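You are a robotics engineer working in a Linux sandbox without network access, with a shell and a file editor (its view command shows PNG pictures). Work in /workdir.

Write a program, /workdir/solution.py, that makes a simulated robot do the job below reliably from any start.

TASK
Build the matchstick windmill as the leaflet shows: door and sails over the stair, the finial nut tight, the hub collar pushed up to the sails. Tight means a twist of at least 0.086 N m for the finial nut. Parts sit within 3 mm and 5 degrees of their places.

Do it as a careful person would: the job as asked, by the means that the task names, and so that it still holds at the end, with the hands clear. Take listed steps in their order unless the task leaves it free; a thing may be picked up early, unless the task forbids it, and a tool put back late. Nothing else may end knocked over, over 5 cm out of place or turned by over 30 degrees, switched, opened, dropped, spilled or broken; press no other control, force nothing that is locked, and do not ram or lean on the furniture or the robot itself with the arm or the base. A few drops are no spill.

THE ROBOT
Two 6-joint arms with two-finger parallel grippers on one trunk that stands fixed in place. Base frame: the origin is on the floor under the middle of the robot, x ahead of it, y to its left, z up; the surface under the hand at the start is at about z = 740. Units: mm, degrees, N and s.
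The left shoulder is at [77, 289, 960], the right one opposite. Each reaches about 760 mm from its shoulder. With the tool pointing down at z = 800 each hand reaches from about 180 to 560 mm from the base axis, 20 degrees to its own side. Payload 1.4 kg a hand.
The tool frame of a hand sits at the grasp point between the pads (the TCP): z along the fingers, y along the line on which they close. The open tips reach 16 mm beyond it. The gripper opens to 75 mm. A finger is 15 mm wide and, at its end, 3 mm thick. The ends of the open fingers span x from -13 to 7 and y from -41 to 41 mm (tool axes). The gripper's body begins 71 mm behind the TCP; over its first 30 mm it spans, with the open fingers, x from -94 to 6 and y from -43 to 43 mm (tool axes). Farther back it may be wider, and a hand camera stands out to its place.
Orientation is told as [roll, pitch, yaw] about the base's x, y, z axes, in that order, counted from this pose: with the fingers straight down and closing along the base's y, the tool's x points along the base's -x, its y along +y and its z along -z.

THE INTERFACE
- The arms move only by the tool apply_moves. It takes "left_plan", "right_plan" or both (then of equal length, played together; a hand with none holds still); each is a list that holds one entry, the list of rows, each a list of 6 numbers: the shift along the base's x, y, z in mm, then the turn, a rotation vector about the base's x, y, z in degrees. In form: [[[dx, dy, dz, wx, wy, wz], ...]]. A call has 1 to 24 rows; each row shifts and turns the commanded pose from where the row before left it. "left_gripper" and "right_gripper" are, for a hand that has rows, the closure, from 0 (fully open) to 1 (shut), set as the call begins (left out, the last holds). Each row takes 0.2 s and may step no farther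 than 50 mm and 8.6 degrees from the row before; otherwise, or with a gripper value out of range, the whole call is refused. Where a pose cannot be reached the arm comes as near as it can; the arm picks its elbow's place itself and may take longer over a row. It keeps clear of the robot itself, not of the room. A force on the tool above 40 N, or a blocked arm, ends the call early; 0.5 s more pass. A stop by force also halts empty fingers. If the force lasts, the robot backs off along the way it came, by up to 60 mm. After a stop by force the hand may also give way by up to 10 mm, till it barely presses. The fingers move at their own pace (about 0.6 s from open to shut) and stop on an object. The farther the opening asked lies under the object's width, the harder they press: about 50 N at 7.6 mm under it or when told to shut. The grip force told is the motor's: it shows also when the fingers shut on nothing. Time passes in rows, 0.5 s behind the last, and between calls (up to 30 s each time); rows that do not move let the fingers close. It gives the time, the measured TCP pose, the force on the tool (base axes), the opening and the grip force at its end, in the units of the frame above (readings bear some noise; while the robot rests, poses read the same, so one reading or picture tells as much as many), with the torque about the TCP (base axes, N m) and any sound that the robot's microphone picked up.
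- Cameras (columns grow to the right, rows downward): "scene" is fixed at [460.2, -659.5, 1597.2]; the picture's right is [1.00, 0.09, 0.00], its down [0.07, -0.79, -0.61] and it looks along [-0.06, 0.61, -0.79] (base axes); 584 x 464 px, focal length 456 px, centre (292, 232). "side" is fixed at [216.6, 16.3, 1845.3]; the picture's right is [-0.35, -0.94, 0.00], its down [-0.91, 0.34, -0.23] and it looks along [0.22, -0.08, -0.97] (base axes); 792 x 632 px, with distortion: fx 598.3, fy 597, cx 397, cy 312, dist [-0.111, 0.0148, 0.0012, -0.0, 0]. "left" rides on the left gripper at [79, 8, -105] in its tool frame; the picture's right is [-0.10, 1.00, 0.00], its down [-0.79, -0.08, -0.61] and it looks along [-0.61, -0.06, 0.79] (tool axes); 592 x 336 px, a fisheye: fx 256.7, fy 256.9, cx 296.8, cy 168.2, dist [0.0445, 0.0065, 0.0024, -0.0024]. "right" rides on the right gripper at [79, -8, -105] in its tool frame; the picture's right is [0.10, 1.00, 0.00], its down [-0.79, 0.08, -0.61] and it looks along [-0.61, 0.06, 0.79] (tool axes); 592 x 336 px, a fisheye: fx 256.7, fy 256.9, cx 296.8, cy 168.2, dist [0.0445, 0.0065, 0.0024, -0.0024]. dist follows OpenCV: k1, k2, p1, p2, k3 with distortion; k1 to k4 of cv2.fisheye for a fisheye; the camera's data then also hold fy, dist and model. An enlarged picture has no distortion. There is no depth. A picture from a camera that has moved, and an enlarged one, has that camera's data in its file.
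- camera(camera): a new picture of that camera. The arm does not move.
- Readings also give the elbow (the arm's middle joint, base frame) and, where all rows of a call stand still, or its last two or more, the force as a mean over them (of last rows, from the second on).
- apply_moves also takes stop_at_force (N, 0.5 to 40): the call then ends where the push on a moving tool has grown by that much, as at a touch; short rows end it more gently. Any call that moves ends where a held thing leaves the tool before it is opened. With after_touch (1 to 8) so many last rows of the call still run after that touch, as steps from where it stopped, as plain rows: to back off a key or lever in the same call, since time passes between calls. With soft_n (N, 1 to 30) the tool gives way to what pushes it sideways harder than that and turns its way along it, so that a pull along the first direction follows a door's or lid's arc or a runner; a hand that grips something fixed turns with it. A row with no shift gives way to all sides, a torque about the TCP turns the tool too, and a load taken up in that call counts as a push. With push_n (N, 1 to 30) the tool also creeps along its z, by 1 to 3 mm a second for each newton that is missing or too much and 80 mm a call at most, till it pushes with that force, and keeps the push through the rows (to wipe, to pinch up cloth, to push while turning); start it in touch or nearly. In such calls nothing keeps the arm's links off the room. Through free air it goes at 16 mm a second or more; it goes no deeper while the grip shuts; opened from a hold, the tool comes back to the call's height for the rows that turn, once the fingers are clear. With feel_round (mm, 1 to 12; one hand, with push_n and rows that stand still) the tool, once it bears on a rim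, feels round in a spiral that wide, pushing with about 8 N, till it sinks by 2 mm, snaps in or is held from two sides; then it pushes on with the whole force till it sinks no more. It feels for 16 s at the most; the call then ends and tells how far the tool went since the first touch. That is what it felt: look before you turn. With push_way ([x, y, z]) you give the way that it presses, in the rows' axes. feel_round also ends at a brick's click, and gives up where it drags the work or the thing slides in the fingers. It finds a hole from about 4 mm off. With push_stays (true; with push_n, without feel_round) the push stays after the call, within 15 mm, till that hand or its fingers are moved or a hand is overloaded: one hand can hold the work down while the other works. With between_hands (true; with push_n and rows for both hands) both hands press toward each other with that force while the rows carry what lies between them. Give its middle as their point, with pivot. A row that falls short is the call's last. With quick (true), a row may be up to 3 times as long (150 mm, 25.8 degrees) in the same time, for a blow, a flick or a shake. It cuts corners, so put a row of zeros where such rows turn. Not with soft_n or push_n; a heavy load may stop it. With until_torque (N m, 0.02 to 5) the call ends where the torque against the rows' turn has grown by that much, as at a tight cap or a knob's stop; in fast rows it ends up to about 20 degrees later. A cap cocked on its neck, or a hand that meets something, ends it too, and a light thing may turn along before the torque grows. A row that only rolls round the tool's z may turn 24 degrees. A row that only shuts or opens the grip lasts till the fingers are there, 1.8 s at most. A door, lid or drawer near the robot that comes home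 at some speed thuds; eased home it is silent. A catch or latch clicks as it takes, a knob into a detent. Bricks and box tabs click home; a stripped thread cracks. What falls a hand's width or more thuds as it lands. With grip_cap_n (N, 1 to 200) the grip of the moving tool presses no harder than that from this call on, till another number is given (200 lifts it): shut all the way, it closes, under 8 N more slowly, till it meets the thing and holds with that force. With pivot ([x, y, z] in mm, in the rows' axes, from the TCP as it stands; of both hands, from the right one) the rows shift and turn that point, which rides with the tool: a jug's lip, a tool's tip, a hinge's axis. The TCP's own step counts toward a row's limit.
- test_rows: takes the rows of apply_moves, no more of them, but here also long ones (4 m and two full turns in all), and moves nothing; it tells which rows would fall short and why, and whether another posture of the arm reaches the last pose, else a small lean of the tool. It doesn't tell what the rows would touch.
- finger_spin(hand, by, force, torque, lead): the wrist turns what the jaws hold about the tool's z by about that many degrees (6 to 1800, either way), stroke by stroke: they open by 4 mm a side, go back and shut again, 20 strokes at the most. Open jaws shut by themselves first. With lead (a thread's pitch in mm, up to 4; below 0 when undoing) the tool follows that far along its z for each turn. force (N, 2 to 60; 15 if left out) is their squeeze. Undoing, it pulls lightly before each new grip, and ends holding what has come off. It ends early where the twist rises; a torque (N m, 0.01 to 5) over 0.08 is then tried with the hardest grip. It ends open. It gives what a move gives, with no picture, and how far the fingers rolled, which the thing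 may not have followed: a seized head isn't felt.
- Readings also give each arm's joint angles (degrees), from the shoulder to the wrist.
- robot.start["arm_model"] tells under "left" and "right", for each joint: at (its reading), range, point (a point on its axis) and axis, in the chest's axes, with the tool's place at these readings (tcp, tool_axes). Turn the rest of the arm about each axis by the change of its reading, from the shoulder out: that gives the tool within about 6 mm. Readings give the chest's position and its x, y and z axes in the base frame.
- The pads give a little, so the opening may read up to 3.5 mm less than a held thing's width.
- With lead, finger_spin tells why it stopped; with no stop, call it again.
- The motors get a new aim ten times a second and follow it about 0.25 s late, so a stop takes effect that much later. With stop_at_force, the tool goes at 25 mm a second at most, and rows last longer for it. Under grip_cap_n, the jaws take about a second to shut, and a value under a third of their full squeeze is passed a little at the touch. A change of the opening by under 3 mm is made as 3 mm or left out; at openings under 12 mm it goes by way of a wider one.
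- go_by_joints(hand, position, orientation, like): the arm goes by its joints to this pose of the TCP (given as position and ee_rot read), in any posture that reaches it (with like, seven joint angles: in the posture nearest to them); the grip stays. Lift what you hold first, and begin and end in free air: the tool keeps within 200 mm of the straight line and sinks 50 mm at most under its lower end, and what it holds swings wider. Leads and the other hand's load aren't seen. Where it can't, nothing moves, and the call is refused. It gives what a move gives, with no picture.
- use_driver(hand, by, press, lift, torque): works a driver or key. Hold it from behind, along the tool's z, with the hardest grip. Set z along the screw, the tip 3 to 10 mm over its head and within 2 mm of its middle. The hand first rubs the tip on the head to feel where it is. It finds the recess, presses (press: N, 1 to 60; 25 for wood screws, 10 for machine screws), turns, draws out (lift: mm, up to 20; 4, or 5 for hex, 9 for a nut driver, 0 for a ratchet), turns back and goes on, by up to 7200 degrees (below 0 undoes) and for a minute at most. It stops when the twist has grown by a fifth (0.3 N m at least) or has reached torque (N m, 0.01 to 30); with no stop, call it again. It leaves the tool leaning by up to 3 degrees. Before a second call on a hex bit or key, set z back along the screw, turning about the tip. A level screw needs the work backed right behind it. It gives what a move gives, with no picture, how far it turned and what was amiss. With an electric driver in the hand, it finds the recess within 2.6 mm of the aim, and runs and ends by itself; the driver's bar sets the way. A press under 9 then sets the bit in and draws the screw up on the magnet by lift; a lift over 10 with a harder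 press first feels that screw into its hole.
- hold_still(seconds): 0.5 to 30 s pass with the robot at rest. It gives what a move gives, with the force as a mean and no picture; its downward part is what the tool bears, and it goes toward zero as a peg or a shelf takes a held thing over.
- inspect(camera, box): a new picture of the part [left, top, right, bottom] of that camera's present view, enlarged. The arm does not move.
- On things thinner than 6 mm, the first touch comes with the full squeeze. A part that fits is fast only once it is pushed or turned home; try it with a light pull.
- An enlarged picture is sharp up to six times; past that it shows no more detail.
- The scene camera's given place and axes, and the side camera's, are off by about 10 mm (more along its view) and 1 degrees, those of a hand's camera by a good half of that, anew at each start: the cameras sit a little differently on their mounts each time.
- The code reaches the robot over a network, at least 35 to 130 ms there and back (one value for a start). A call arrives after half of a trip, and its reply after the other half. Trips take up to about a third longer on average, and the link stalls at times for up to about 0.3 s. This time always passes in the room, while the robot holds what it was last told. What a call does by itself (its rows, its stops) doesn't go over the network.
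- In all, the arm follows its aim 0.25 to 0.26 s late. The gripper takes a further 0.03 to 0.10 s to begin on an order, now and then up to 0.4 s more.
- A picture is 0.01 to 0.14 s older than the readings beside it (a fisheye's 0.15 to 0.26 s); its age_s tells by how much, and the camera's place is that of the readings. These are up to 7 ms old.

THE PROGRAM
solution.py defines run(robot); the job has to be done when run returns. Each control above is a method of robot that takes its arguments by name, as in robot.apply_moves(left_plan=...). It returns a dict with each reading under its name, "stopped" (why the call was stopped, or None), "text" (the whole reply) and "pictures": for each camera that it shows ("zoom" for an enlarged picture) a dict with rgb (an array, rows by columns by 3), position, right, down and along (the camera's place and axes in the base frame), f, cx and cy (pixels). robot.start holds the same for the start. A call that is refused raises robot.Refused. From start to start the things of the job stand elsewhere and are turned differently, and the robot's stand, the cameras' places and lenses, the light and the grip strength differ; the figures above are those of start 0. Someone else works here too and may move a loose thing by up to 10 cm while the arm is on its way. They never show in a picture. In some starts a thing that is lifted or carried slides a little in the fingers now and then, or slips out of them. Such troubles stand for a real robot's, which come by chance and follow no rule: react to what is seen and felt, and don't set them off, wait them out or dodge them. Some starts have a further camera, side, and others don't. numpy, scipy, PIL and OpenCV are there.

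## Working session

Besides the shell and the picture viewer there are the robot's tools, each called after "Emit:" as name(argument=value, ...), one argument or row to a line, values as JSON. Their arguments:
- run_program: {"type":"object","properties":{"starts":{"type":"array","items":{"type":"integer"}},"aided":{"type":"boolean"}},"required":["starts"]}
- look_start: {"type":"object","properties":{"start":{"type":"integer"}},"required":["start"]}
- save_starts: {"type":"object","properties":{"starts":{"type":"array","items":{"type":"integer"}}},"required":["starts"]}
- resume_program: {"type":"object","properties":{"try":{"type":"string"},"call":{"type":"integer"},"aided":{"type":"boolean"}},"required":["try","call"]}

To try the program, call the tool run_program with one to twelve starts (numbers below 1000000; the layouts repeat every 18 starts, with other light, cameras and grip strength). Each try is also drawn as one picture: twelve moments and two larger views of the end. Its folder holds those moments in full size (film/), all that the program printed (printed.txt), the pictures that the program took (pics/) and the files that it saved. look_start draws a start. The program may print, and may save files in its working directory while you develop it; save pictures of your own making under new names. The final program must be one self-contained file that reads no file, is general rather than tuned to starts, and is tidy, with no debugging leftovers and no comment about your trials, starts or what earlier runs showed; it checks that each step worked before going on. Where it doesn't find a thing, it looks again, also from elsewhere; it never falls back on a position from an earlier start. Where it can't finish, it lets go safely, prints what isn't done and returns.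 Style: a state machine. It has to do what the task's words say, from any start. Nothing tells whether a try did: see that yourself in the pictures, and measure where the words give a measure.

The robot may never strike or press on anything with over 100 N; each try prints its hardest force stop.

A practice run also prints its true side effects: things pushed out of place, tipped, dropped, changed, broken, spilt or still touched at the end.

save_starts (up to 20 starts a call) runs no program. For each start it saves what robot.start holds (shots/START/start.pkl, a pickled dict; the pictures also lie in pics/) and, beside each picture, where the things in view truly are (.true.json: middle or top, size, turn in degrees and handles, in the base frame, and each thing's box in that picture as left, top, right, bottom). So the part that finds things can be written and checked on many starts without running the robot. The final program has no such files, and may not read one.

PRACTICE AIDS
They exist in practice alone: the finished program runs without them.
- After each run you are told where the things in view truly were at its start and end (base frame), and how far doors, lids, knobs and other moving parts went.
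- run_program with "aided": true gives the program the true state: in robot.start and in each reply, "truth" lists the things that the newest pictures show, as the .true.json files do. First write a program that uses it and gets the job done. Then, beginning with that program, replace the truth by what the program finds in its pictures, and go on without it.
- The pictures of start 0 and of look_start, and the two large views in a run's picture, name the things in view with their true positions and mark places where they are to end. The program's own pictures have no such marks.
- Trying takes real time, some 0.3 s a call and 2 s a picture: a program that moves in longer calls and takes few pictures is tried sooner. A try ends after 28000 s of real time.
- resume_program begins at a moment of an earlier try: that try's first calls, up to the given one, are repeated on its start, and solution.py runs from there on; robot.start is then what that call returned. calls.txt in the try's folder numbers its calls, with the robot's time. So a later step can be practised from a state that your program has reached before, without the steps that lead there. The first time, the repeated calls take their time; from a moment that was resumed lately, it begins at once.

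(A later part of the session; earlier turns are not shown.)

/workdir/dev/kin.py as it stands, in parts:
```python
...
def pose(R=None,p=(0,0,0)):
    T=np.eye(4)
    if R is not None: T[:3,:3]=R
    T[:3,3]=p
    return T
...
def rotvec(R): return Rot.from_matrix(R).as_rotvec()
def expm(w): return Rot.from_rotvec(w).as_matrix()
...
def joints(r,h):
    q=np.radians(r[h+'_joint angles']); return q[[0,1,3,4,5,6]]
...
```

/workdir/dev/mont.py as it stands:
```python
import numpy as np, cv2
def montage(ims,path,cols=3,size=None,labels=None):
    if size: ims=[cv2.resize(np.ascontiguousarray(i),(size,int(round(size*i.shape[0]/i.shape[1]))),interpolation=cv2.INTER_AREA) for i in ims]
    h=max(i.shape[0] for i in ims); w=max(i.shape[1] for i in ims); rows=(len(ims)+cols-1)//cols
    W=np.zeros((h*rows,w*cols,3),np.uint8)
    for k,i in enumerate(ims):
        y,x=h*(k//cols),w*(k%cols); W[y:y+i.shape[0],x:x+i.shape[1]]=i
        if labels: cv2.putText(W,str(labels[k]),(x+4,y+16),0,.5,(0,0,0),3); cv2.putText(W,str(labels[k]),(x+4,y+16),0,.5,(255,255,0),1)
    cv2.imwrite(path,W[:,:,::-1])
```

View /workdir/tmp/a.png

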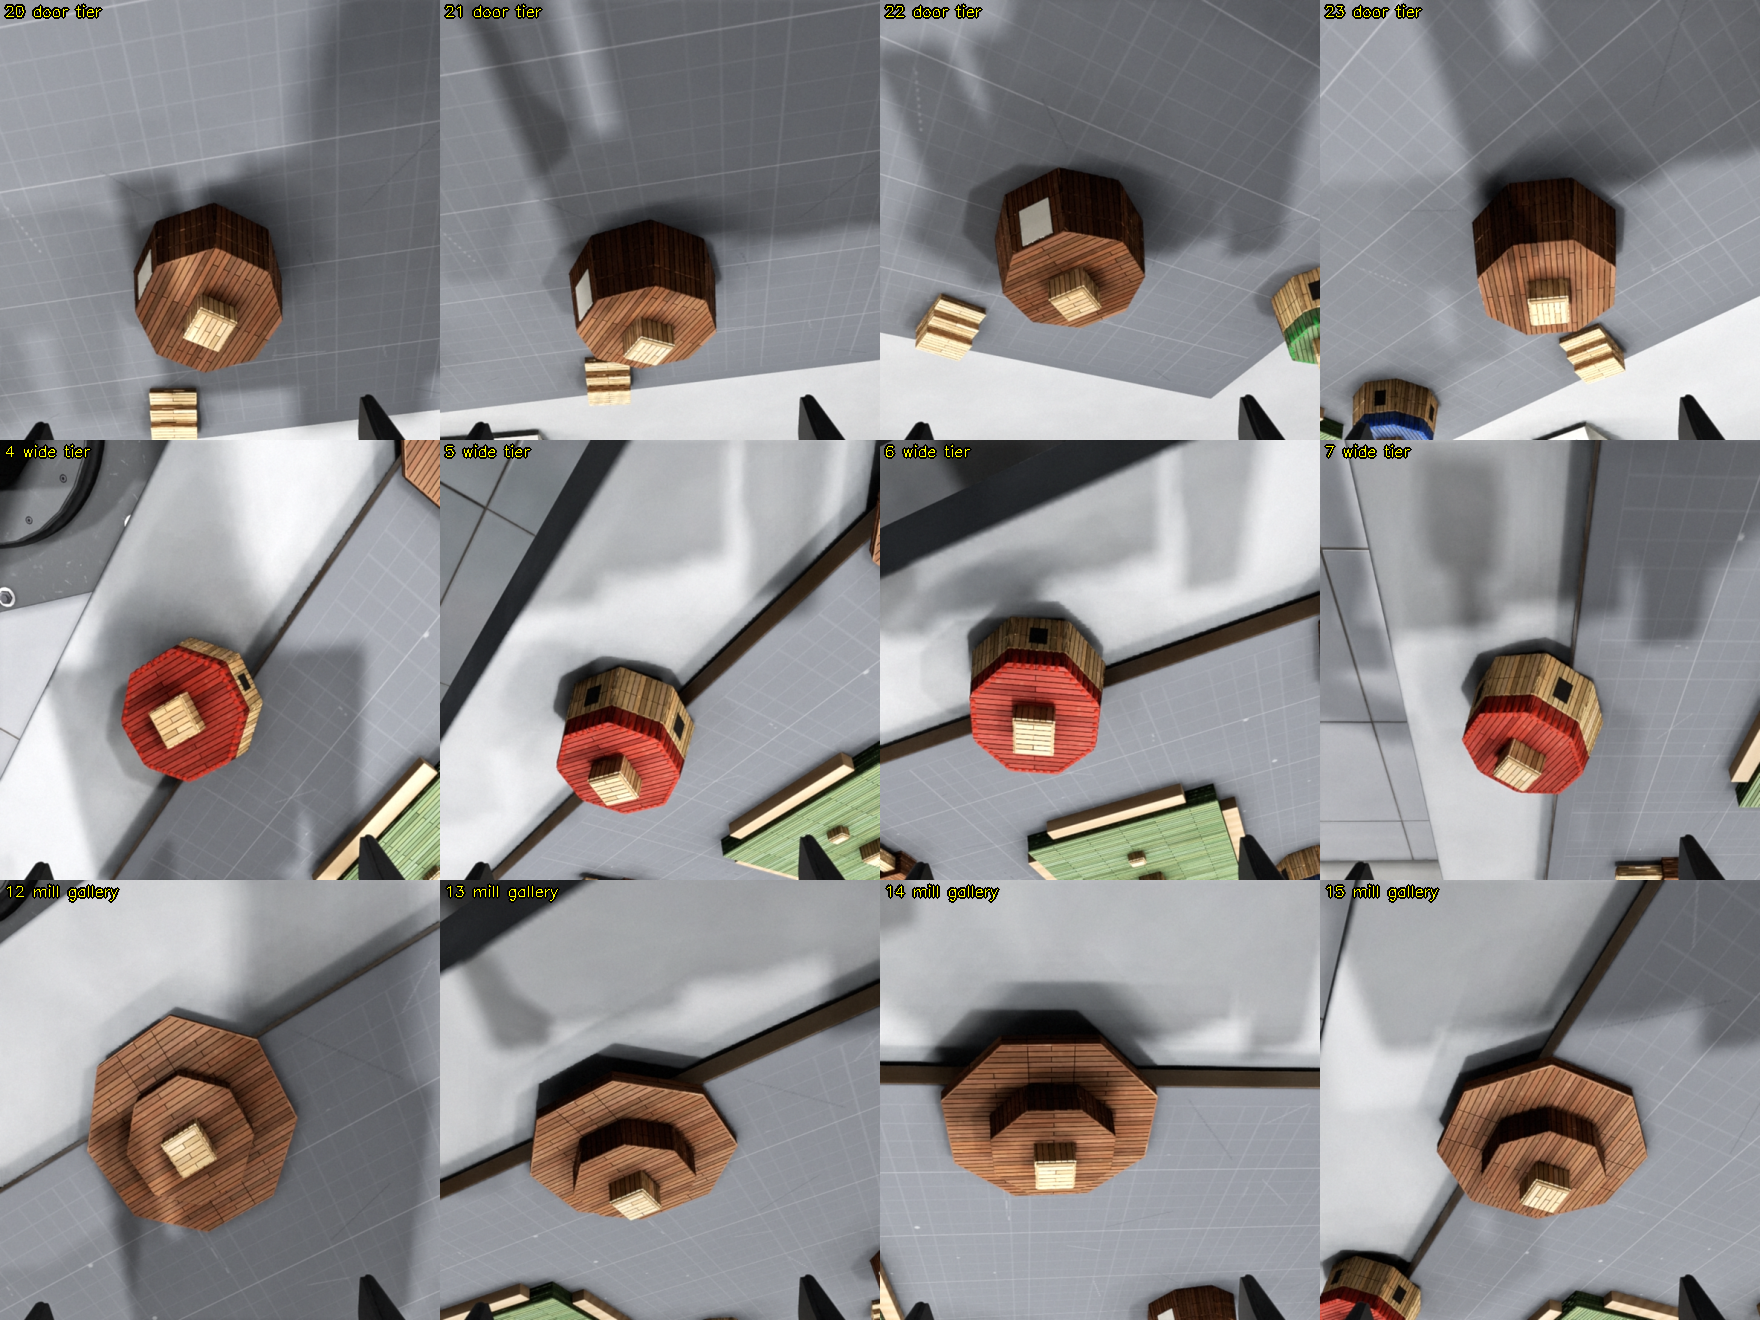

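View /workdir/tmp/b.png

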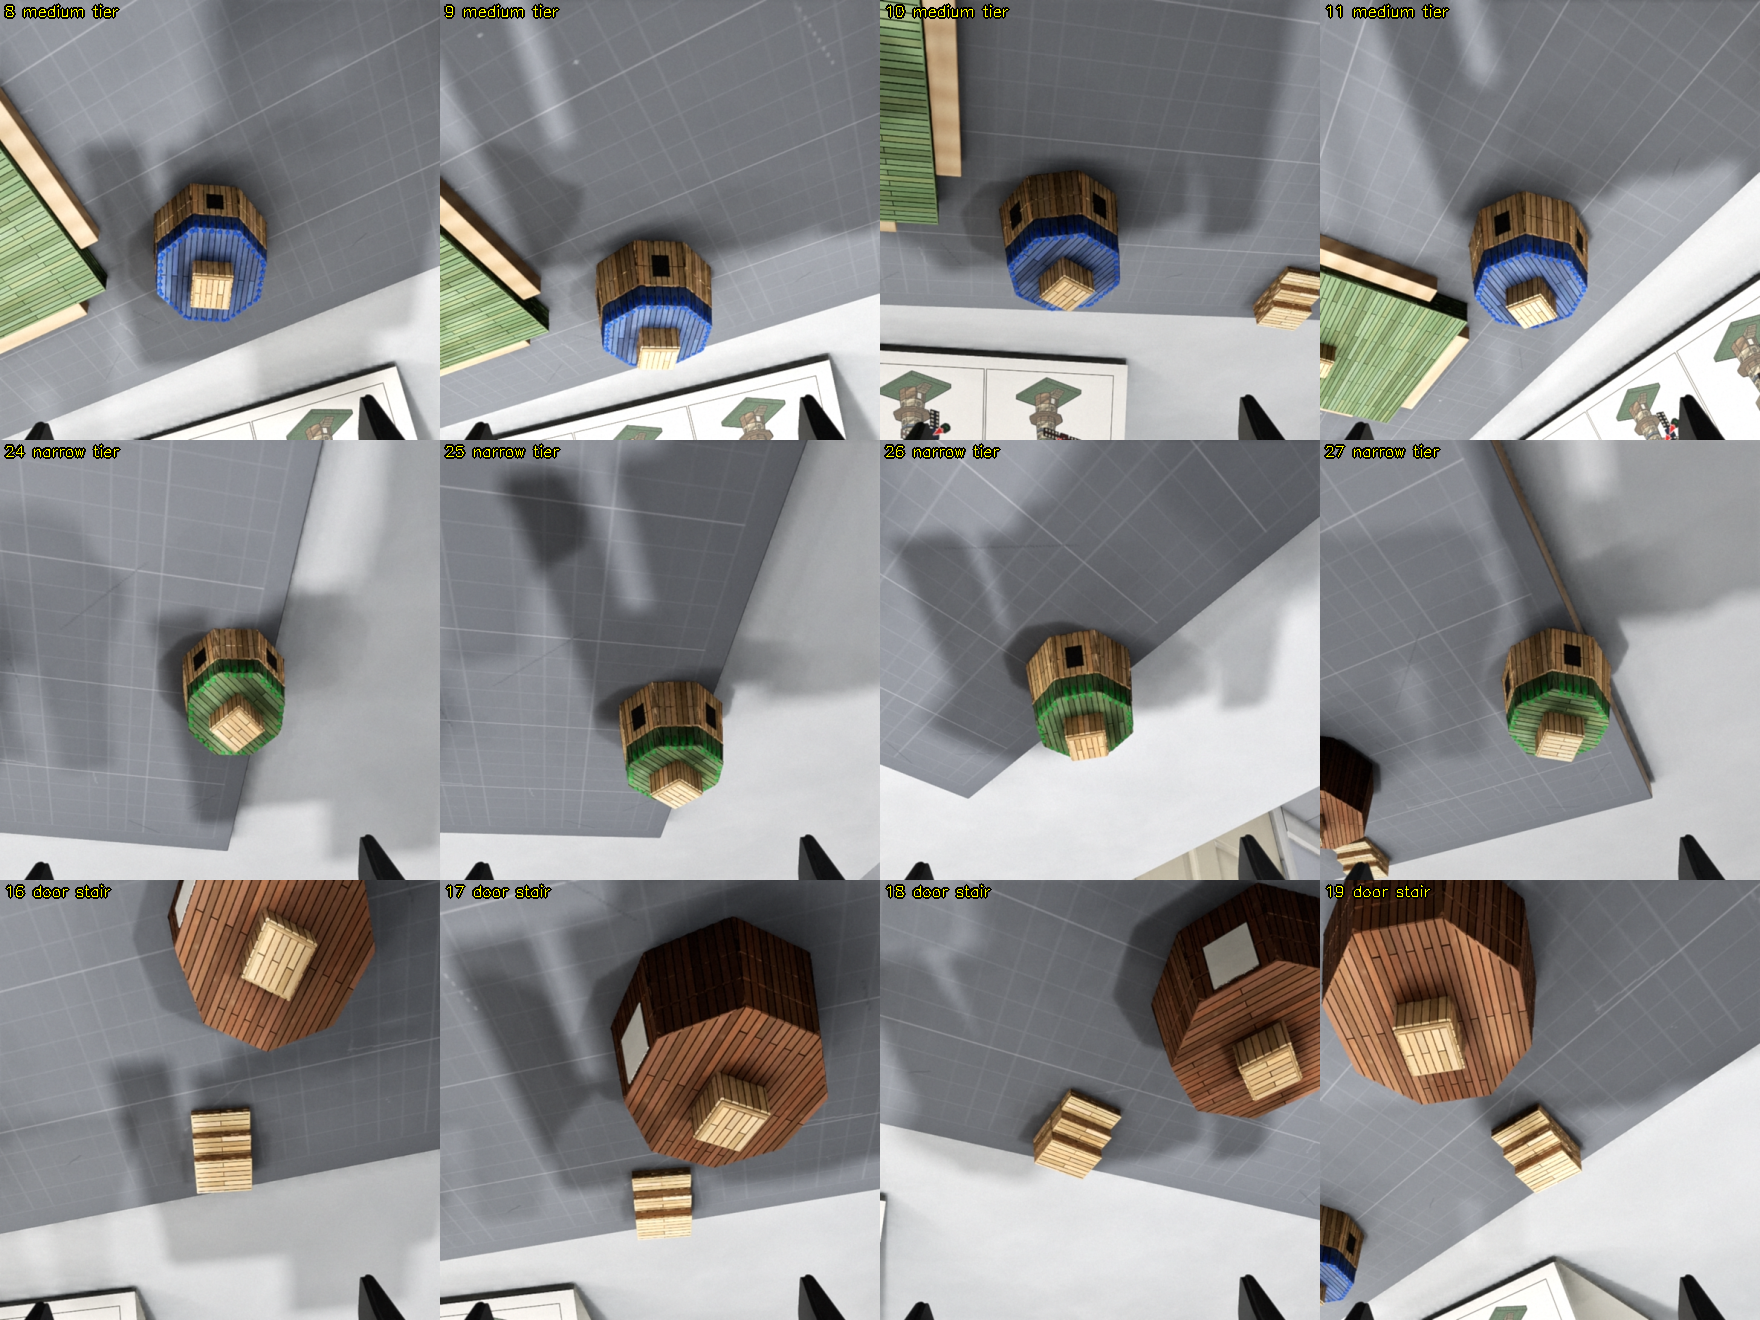

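View /workdir/tmp/c.png

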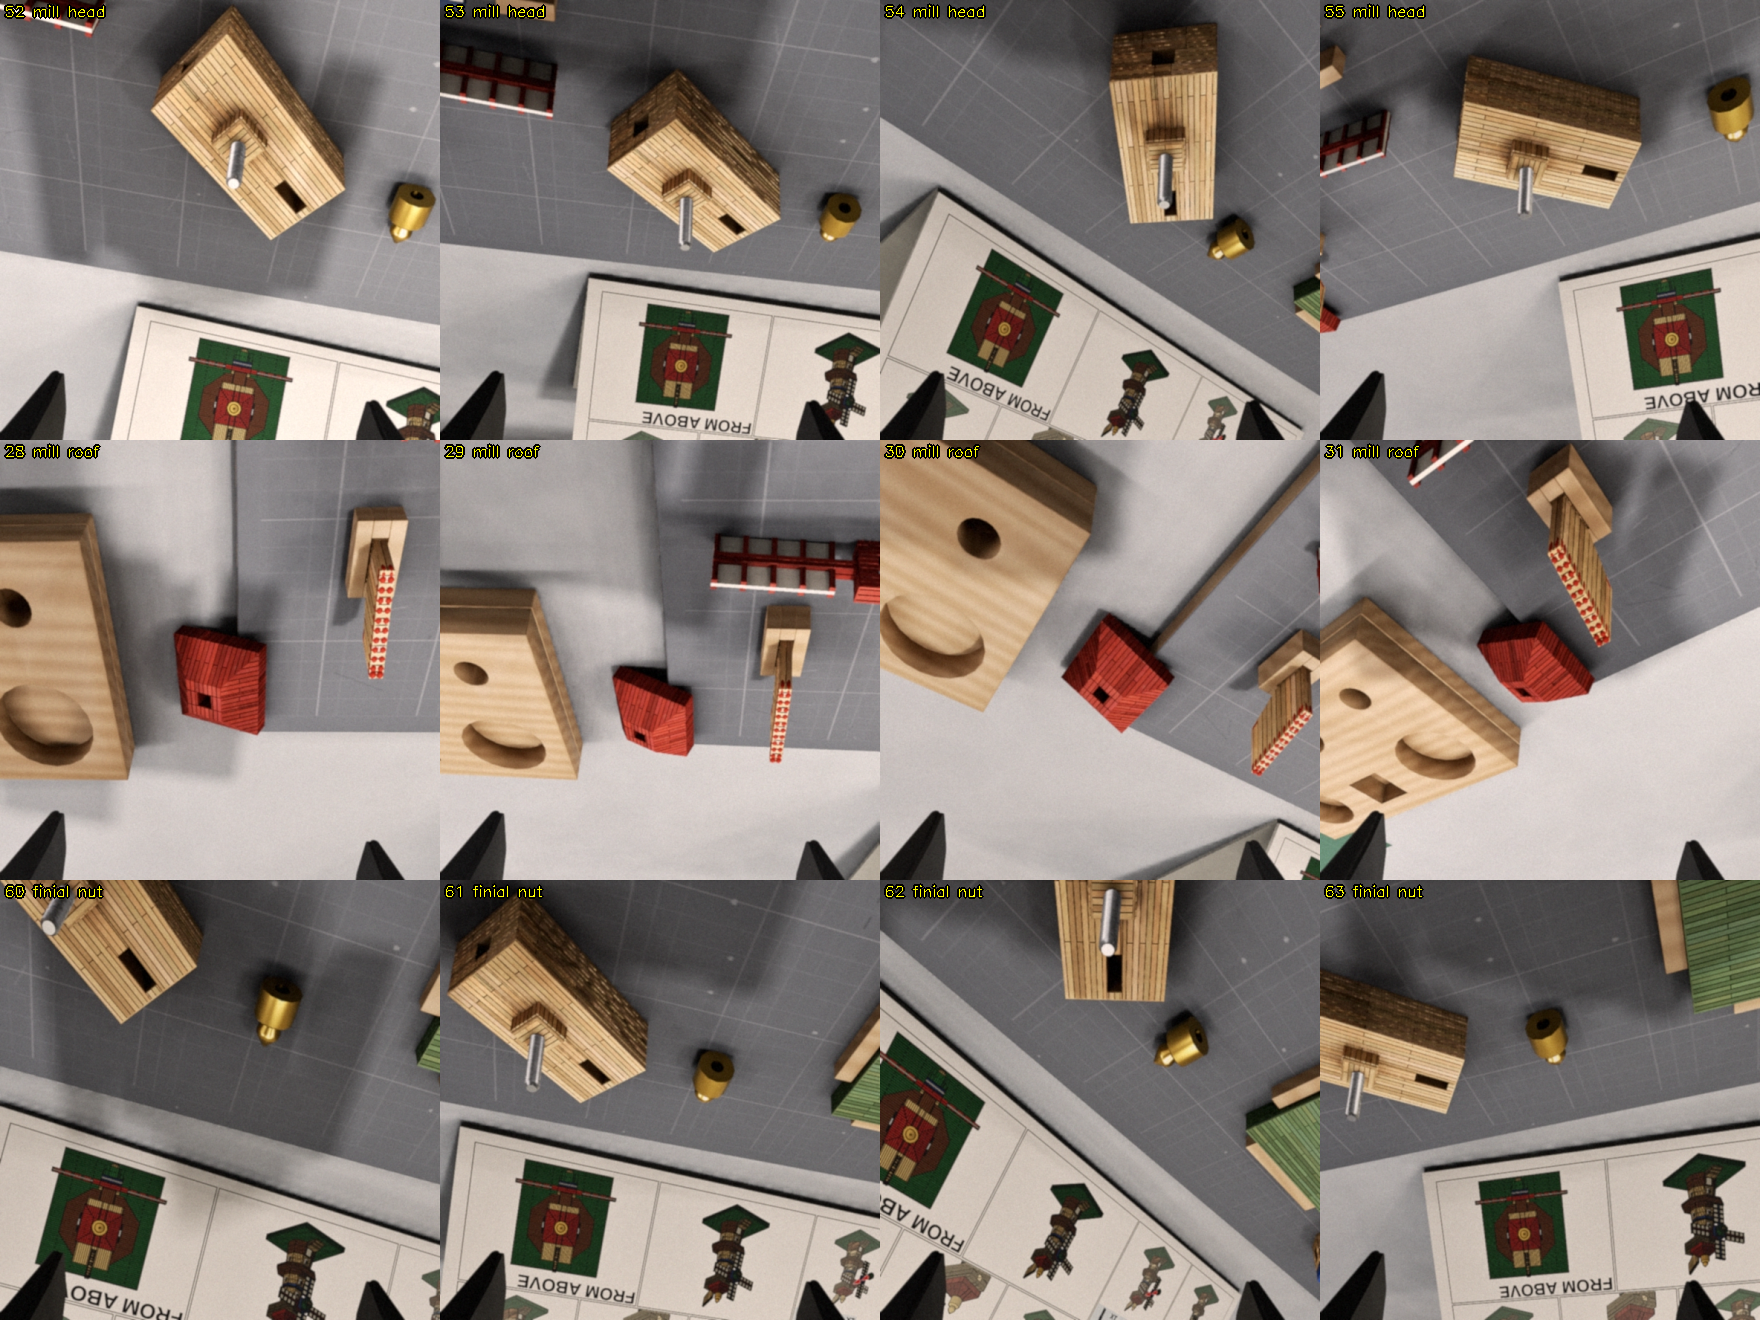

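View /workdir/tmp/d.png

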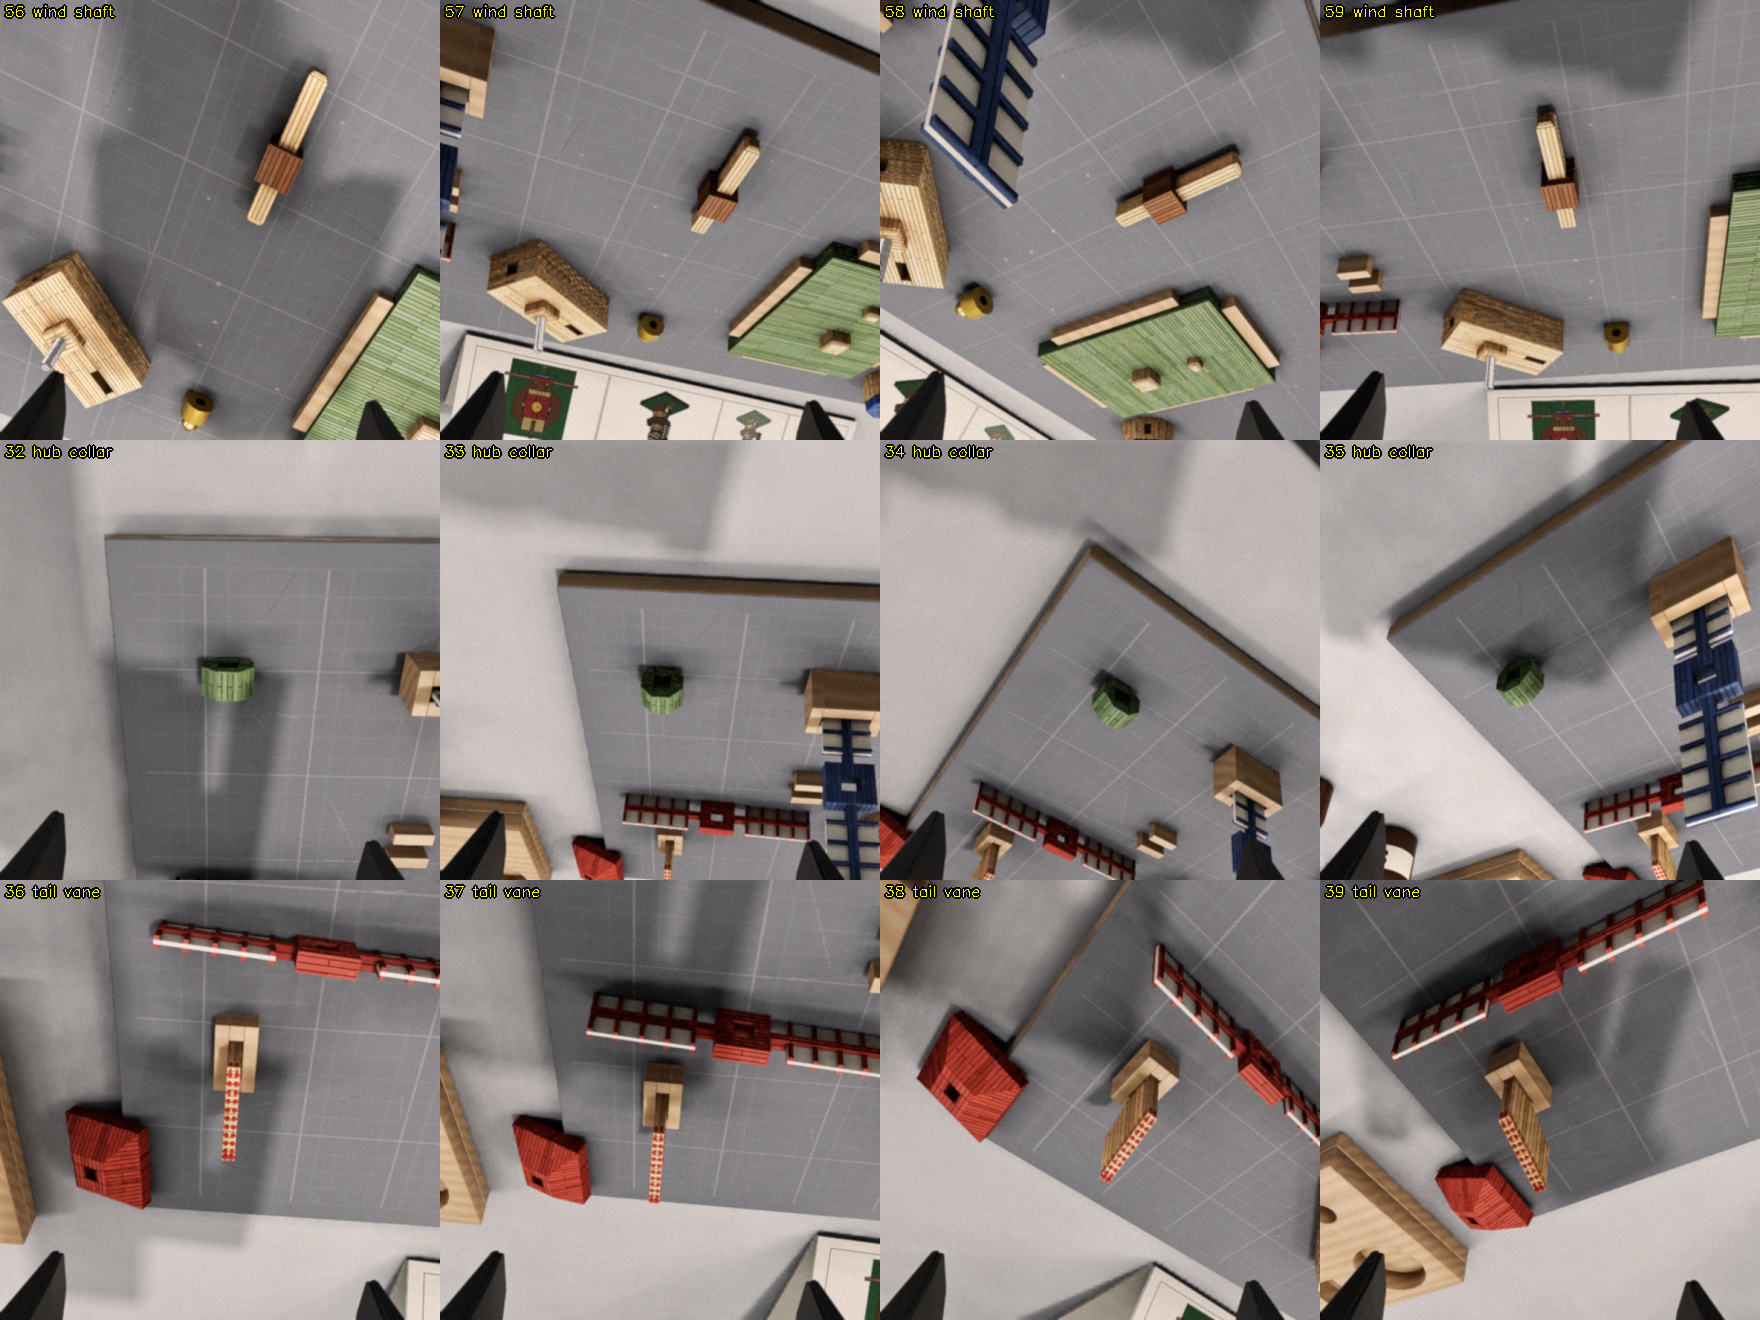

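View /workdir/tmp/e.png

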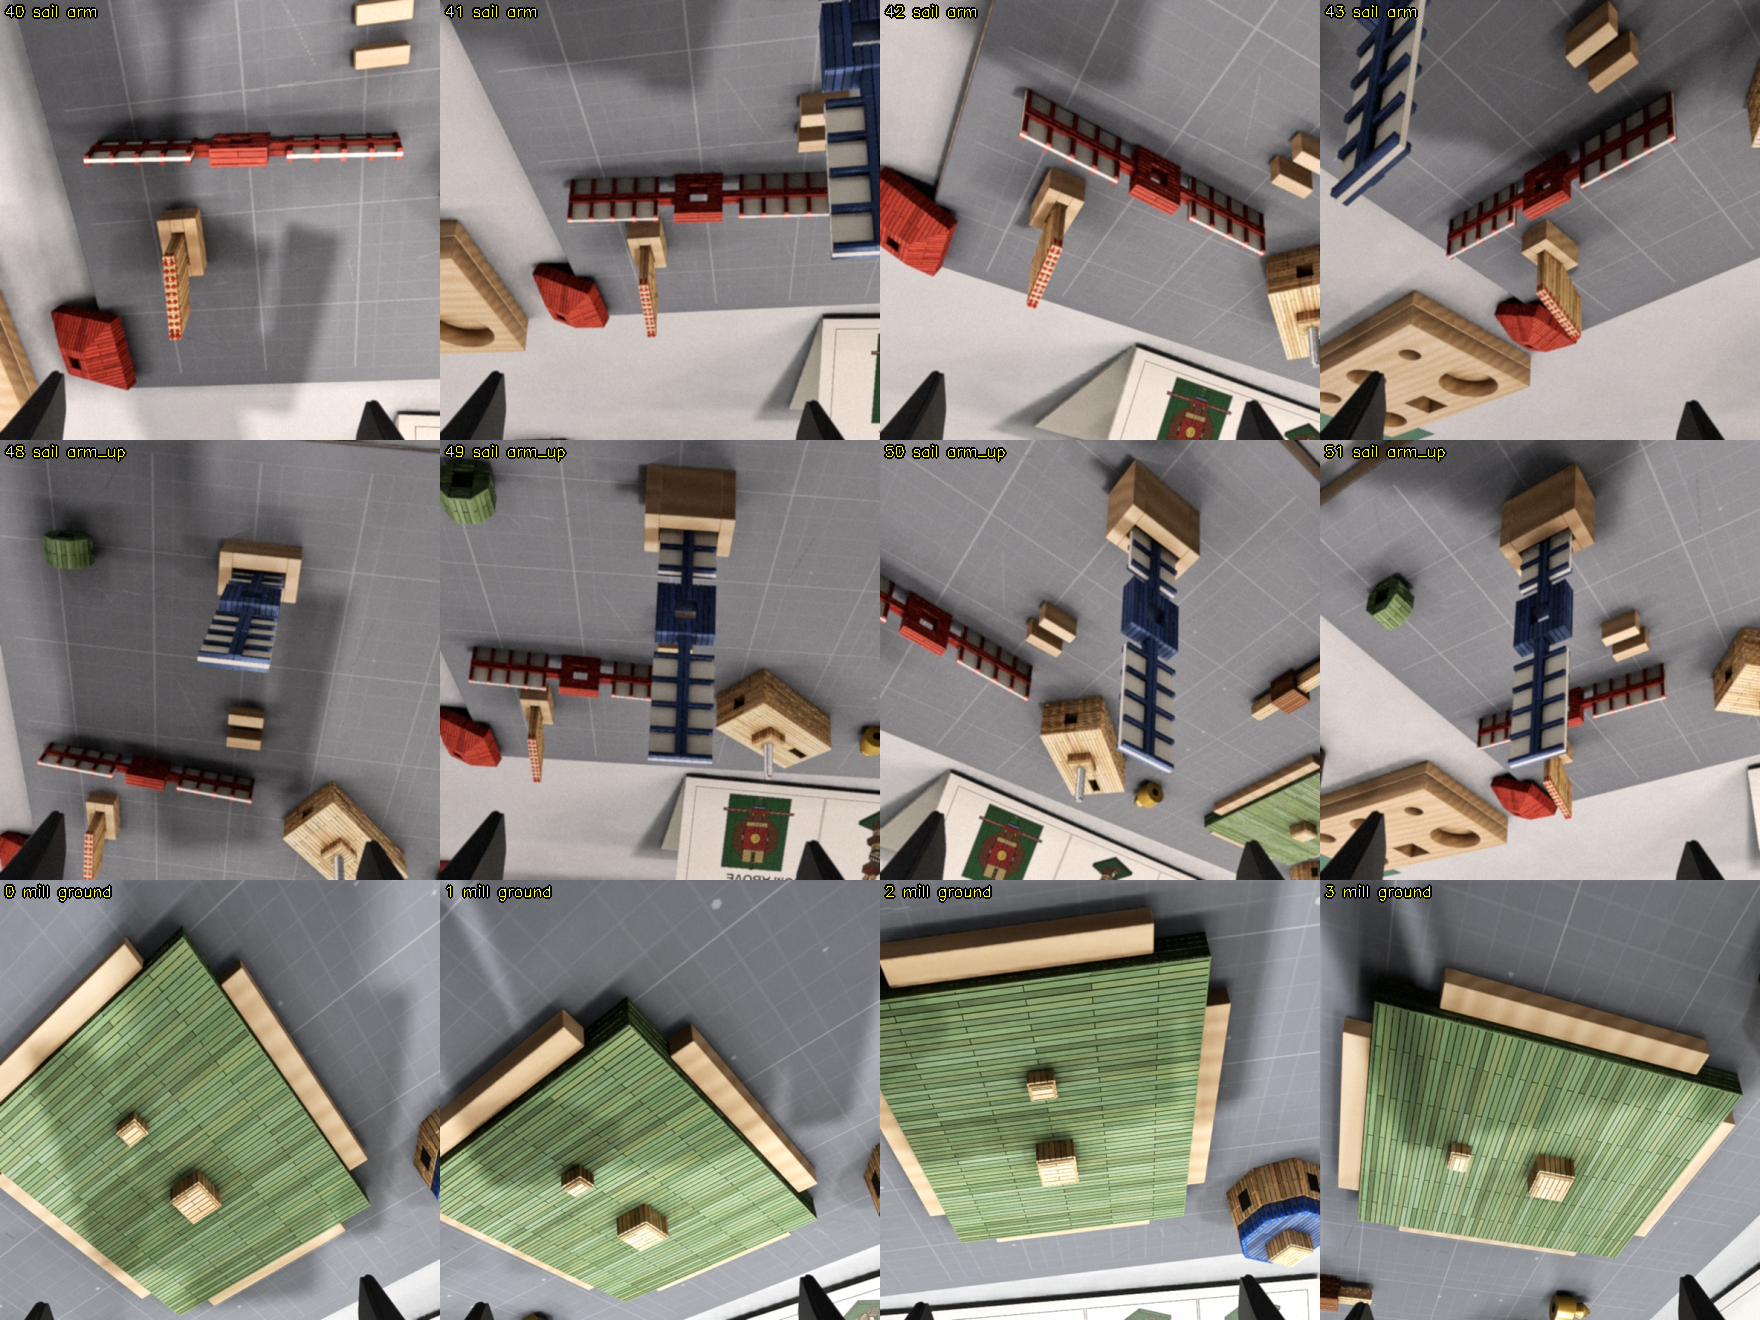

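```bash
cd /workdir
cat > dev/grid0.py <<'EOF'
import sys,pickle; sys.path.insert(0,'/workdir/dev')
from basic import *
from mont import *
import cv2
np.set_printoptions(precision=2, suppress=True, linewidth=150)
def campose(p):
    R=np.c_[p['right'],p['down'],p['along']]; u,_,v=np.linalg.svd(R); return pose(u@v,p['position'])
def ridges(rgb):
    g=np.log(rgb.astype(np.float32).mean(2)+8)
    s=1.3
    G=cv2.GaussianBlur(g,(0,0),s)
    xx=cv2.Sobel(G,-1,2,0,ksize=3)/4; yy=cv2.Sobel(G,-1,0,2,ksize=3)/4; xy=cv2.Sobel(G,-1,1,1,ksize=3)/4
    c=cv2.GaussianBlur(rgb.astype(np.float32),(0,0),2)+8
    sat=np.log(c.max(2)/c.min(2)); m=(sat<.22)&(c.mean(2)>45)
    gr=np.hypot(cv2.Sobel(G,-1,1,0),cv2.Sobel(G,-1,0,1))/8
    m&=gr<.035
    m=cv2.erode(m.astype(np.uint8),np.ones((9,9)))>0
    return g,m,xx,yy,xy
def rot_from_lines(p,C):
    g,m,xx,yy,xy=ridges(p['rgb'])
    H=cv2.GaussianBlur(g,(0,0),1.0)-cv2.GaussianBlur(g,(0,0),3); 
    gx=cv2.Scharr(H,-1,1,0)*m; gy=cv2.Scharr(H,-1,0,1)*m
    a,b,c=[cv2.GaussianBlur(v,(0,0),4) for v in (gx*gx,gx*gy,gy*gy)]
    th=.5*np.arctan2(2*b,a-c); coh=np.hypot(a-c,2*b)/(a+c+1e-9)
    v,u=np.mgrid[0:g.shape[0],0:g.shape[1]]
    k=(m&(coh>.5))&(u%3==0)&(v%3==0)
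    nx,ny=np.cos(th[k]),np.sin(th[k]); x=(u[k]+.5-p['cx'])/p['f']; y=(v[k]+.5-p['cy'])/p['f']
    N=np.c_[nx,ny,-(nx*x+ny*y)]; N/=np.linalg.norm(N,axis=1)[:,None]; w0=coh[k]**2
    R=C[:3,:3].copy()
    for sig in (.12,.1,.08,.06,.05,.04,.03,.03,.02,.02,.02):
        n=N@R.T; ax=np.argmin(np.abs(n[:,:2]),1); e=np.eye(3)[ax]; r=(n*e).sum(1)
        J=np.cross(n,e); w=w0/(1+(r/sig)**2)**2
        d=-np.linalg.solve(J.T@(J*w[:,None])+np.eye(3)*.1,J.T@(w*r)); R=expm(d)@R
    return pose(R,C[:3,3])
def proj(p,C,P):
    Q=(P-C[:3,3])@C[:3,:3]; return Q[...,:2]/Q[...,2:]*p['f']+[p['cx']-.5,p['cy']-.5]
def ortho(p,C,img,x0,y0,n,res,z=752):
    X,Y=np.meshgrid(x0+np.arange(n[0])*res,y0+np.arange(n[1])*res,indexing='ij')
    uv=proj(p,C,np.dstack([X,Y,np.full_like(X,z)])).astype(np.float32)
    return cv2.remap(img,uv[...,0],uv[...,1],cv2.INTER_LINEAR)
if __name__=='__main__':
    L=pickle.load(open('runs/004_start0/log.pkl','rb'))
    for i,l in enumerate(L):
        p=l['zoom']; C=campose(p); C2=rot_from_lines(p,C)
        if i%2==0: print(i,l['h'],np.degrees(rotvec(C2[:3,:3]@C[:3,:3].T)), np.degrees(joints(l['r'],l['h'])).round(0))
    ims=[]
    for i in (24,32,56):
        p=L[i]['zoom']; C=rot_from_lines(p,campose(p)); d=C[:3,:3]@[(296-p['cx'])/p['f'],(296-p['cy'])/p['f'],1]; P=C[:3,3]+d*(752-C[2,3])/d[2]
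        x0,y0=np.round(P[:2]/50)*50-100; print(x0,y0)
        ims.append(np.clip((ortho(p,C,p['rgb'],x0,y0,(500,500),.4).astype(float)-60)*2,0,255).astype(np.uint8))
    montage(ims,'tmp/a.png',3)
EOF
python3 dev/grid0.py
```

```text
0 left [ 2.43 -0.83 -0.44] [32. 41. 65. 59. 90.  1.]
2 left [ 3.78 -1.29 -1.  ] [ 41.  27.  93.  36. 109.  39.]
4 left [ 2.99 -1.17 -1.75] [48. 30. 81. 68. 89. -1.]
6 left [ 4.13 -4.68 -0.64] [ 61.  -1. 128.  32. 111.  43.]
8 left [ 3.09 -1.74 -0.8 ] [18. 48. 50. 66. 89. -1.]
10 left [ 3.16 -2.11 -1.39] [ 26.  31.  84.  41. 109.  38.]
12 left [ 1.43 -0.23 -1.17] [21. 20. 98. 62. 90. -1.]
14 left [ 3.85 -3.67 -1.41] [ 39. -14. 139.  35. 112.  47.]
16 left [ 0.69  1.65 -1.29] [ 4. 54. 44. 67. 89. -1.]
18 left [ 0.34 -3.19 -2.77] [ 12.  35.  81.  40. 109.  38.]
20 left [ 0.52  0.06 -1.06] [ 0. 32. 81. 53. 89. -1.]
22 left [ 2.27  0.03 -1.45] [ 11.  18. 104.  35. 110.  40.]
24 left [-0.07 -1.12 -1.56] [-16.  32.  77.  55.  90.  -1.]
26 left [ 2.35  3.34 -0.6 ] [ -7.  20. 101.  36. 110.  40.]
28 right [3.77 5.65 4.86] [-11.  48.  48.  69.  90.  -1.]
30 right [-1.07 -1.56  1.7 ] [-23.  29.  83.  46.  70. -42.]
32 right [0.22 0.72 2.79] [-7. 21. 95. 64. 91.  1.]
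34 right [-0.97 -1.33  1.29] [-26. -12. 125.  51.  72. -50.]
36 right [-1.89  0.15  1.87] [-4. 50. 42. 79. 91.  2.]
38 right [-1.33 -1.11  1.82] [-13.  27.  82.  53.  74. -40.]
40 right [-2.39  0.78  1.93] [ 2. 53. 37. 86. 96. 16.]
42 right [-4.05 -3.07 -0.4 ] [-14.   6. 112.  34.  71. -28.]
44 right [-2.98 -8.73  1.65] [ 9. 38. 63. 76. 96. 16.]
46 right [-6.05 -5.6  -1.75] [ -9.  -3. 121.  35.  70. -31.]
48 right [-1.63 -0.58  2.33] [12. 20. 80. 76. 96. 16.]
50 right [-5.36 -5.52 -1.31] [ -5. -15. 125.  43.  71. -29.]
52 right [-2.51 -3.66  1.3 ] [16. 38. 64. 60. 96. 15.]
54 right [-6.97 -8.3  -3.13] [  5.  19.  95.  37.  73. -25.]
56 right [-2.21 -1.79  1.88] [29. 37. 64. 76. 96. 15.]
58 right [-5.81 -4.86 -0.58] [ 11.  -3. 121.  36.  69. -32.]
60 right [-0.44 -0.17  2.15] [23. 53. 37. 71. 96. 15.]
62 right [-1.96 -2.21  1.11] [ 11.  27.  83.  41.  72. -26.]
450.0 350.0
250.0 -450.0
350.0 -250.0
```

View /workdir/tmp/a.png

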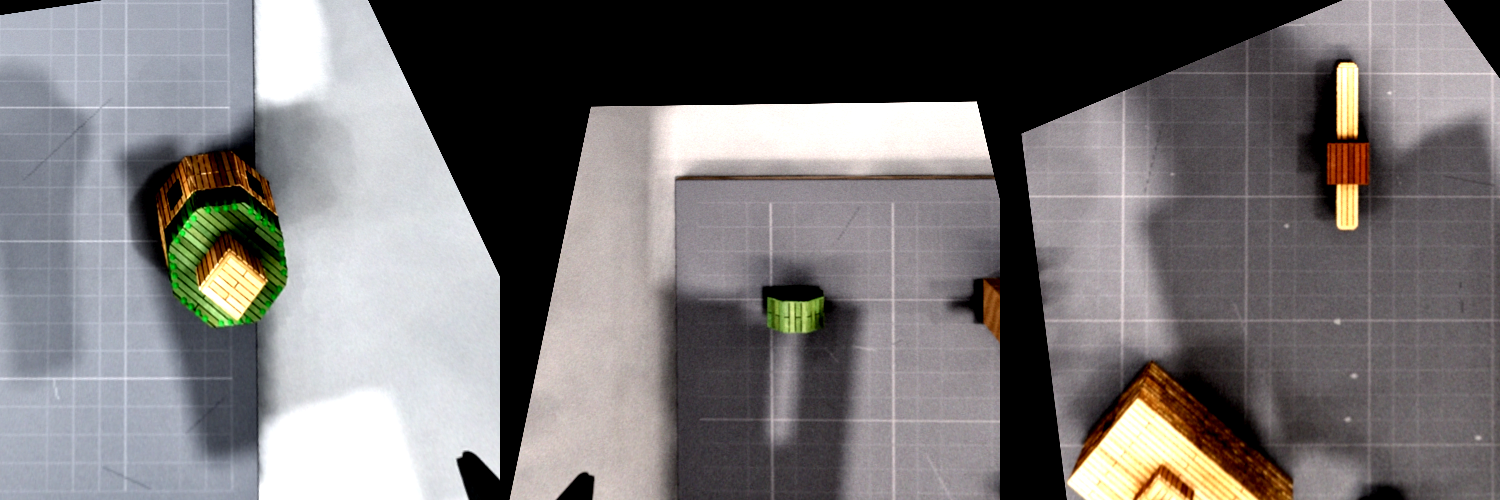

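```bash
cd /workdir; cat > dev/grid1.py <<'EOF'
from grid0 import *
from scipy.optimize import least_squares
def ridge_points(p):
    g,m,xx,yy,xy=ridges(p['rgb'])
    tr=(xx+yy)/2; df=np.hypot((xx-yy)/2,xy); lam=-(tr-df); th=.5*np.arctan2(2*xy,xx-yy)+np.pi/2
    s=np.where(m,np.minimum(lam,2*df),0); nx,ny=np.cos(th),np.sin(th)
    v,u=np.mgrid[0:g.shape[0],0:g.shape[1]].astype(np.float32)
    a=cv2.remap(s,u+nx,v+ny,1); b=cv2.remap(s,u-nx,v-ny,1)
    k=(s>a)&(s>=b)&(s>.0015)
    n,lab,st,_=cv2.connectedComponentsWithStats(k.astype(np.uint8)); k&=(st[:,4]>=9)[lab]
    off=.5*(a-b)[k]/(2*s-a-b)[k]
    return np.c_[u[k]+off*nx[k]+.5,v[k]+off*ny[k]+.5],np.c_[nx[k],ny[k]],s[k]
def locate(p,C,edge,search=True):
    uv,n,s=ridge_points(p); w=np.minimum(s/.004,3)
    D=np.c_[(uv-[p['cx'],p['cy']])/p['f'],np.ones(len(uv))]
    N=np.c_[n,-(n*D[:,:2]).sum(1)]; N/=np.linalg.norm(N,axis=1)[:,None]
    nw=N@C[:3,:3].T; along=np.argmin(np.abs(nw[:,:2]),1); ok=np.abs(nw[np.arange(len(nw)),along])<.35
    d=D@C[:3,:3].T; P=C[:3,3]+d*((752-C[2,3])/d[:,2:]); ok&=(P[:,0]>edge[0]-15)&(P[:,0]<edge[0]+315)&(P[:,1]<edge[1]+15)&(P[:,1]>edge[1]-855)
    D,w,ax=D[ok],w[ok],1-along[ok]; I=np.arange(len(D)); H=C[2,3]-752
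    def sharp(wv,res):
        d=D@(expm(wv)@C[:3,:3]).T; c=(d[:,:2]/-d[:,2:]*H)[I,ax]; t=0
        for a in (0,1):
            x=c[ax==a]; x0=(d[:,a]/-d[:,2]*H)
            if len(x)<20: continue
            x=(x-x.mean())/x.std()*sd[a]/res; x-=x.min(); i=x.astype(int); f=x-i
            h=np.bincount(i,w[ax==a]*(1-f),i.max()+2)+np.bincount(i+1,w[ax==a]*f,i.max()+2); h=np.convolve(h,[1,2,1]); t+=(h*h).sum()
        return t
    d=D@C[:3,:3].T; c=(d[:,:2]/-d[:,2:]*H)[I,ax]; sd=[c[ax==a].std() for a in (0,1)]
    best=np.zeros(3)
    if search:
        for step,n_,res in ((1.5,4,1.2),(.6,2,.6),(.25,2,.35)):
            G=np.radians(step)*np.stack(np.meshgrid(*[np.arange(-n_,n_+1)]*3),-1).reshape(-1,3)+best
            best=G[np.argmax([sharp(g,res) for g in G])]
    R=expm(best)@C[:3,:3]; d=D@R.T; e=(d[:,:2]/-d[:,2:])[I,ax]
    out=[]
    for h in H+np.arange(-24,24,.5):
        sc=0; pos=[]
        for a in (0,1):
            o=C[a,3]+np.arange(-22,22,.4); x=o[:,None]+e[ax==a]*h-edge[a]
            r=np.abs((x+5)%10-5); r5=np.abs((x+25)%50-25)
            v=((np.exp(-r*r/.5)+np.exp(-r5*r5/.5))*w[ax==a]).sum(1); sc+=v.max(); pos.append(o[v.argmax()])
        out.append((sc,*pos,h+752))
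    C=pose(R,max(out)[1:])
    for sig in (1,.6,.4,.3,.2,.2):
        d=D@C[:3,:3].T; t=(752-C[2,3])/d[:,2]; V=d*t[:,None]; x=(C[:3,3]+V)[I,ax]-np.array(edge)[ax]; r=(x+5)%10-5
        g=np.eye(3)[ax]; g[:,2]=-d[I,ax]/d[:,2]
        J=np.c_[g,np.cross(V,g)]; ww=w/(1+(r/sig)**2)**2
        A=J.T@(J*ww[:,None]); dl=-np.linalg.solve(A+np.eye(6)*1e-3,J.T@(ww*r)); C=pose(expm(dl[3:])@C[:3,:3],C[:3,3]+dl[:3])
    return C,(np.abs(r)<.4).mean(),[(np.abs(r[ax==a])<.4).sum() for a in (0,1)]
if __name__=='__main__':
    L=pickle.load(open('runs/004_start0/log.pkl','rb')); out=[]
    for i,l in enumerate(L):
        p=l['zoom']; C=campose(p); C2,q,n=locate(p,C,(324,450)); out.append((C2,q,n))
        print(i,l['h'][0],np.degrees(rotvec(C2[:3,:3]@C[:3,:3].T)).round(1),(C2[:3,3]-C[:3,3]).round(1),round(q,2),min(n))
    pickle.dump(out,open('tmp/cams004.pkl','wb'))
EOF
time python3 dev/grid1.py 2>&1 | paste - - | column -t -s$'\t'
```

```text
bash: column: command not found

real	6m2.579s
user	5m39.965s
sys	0m22.940s
```

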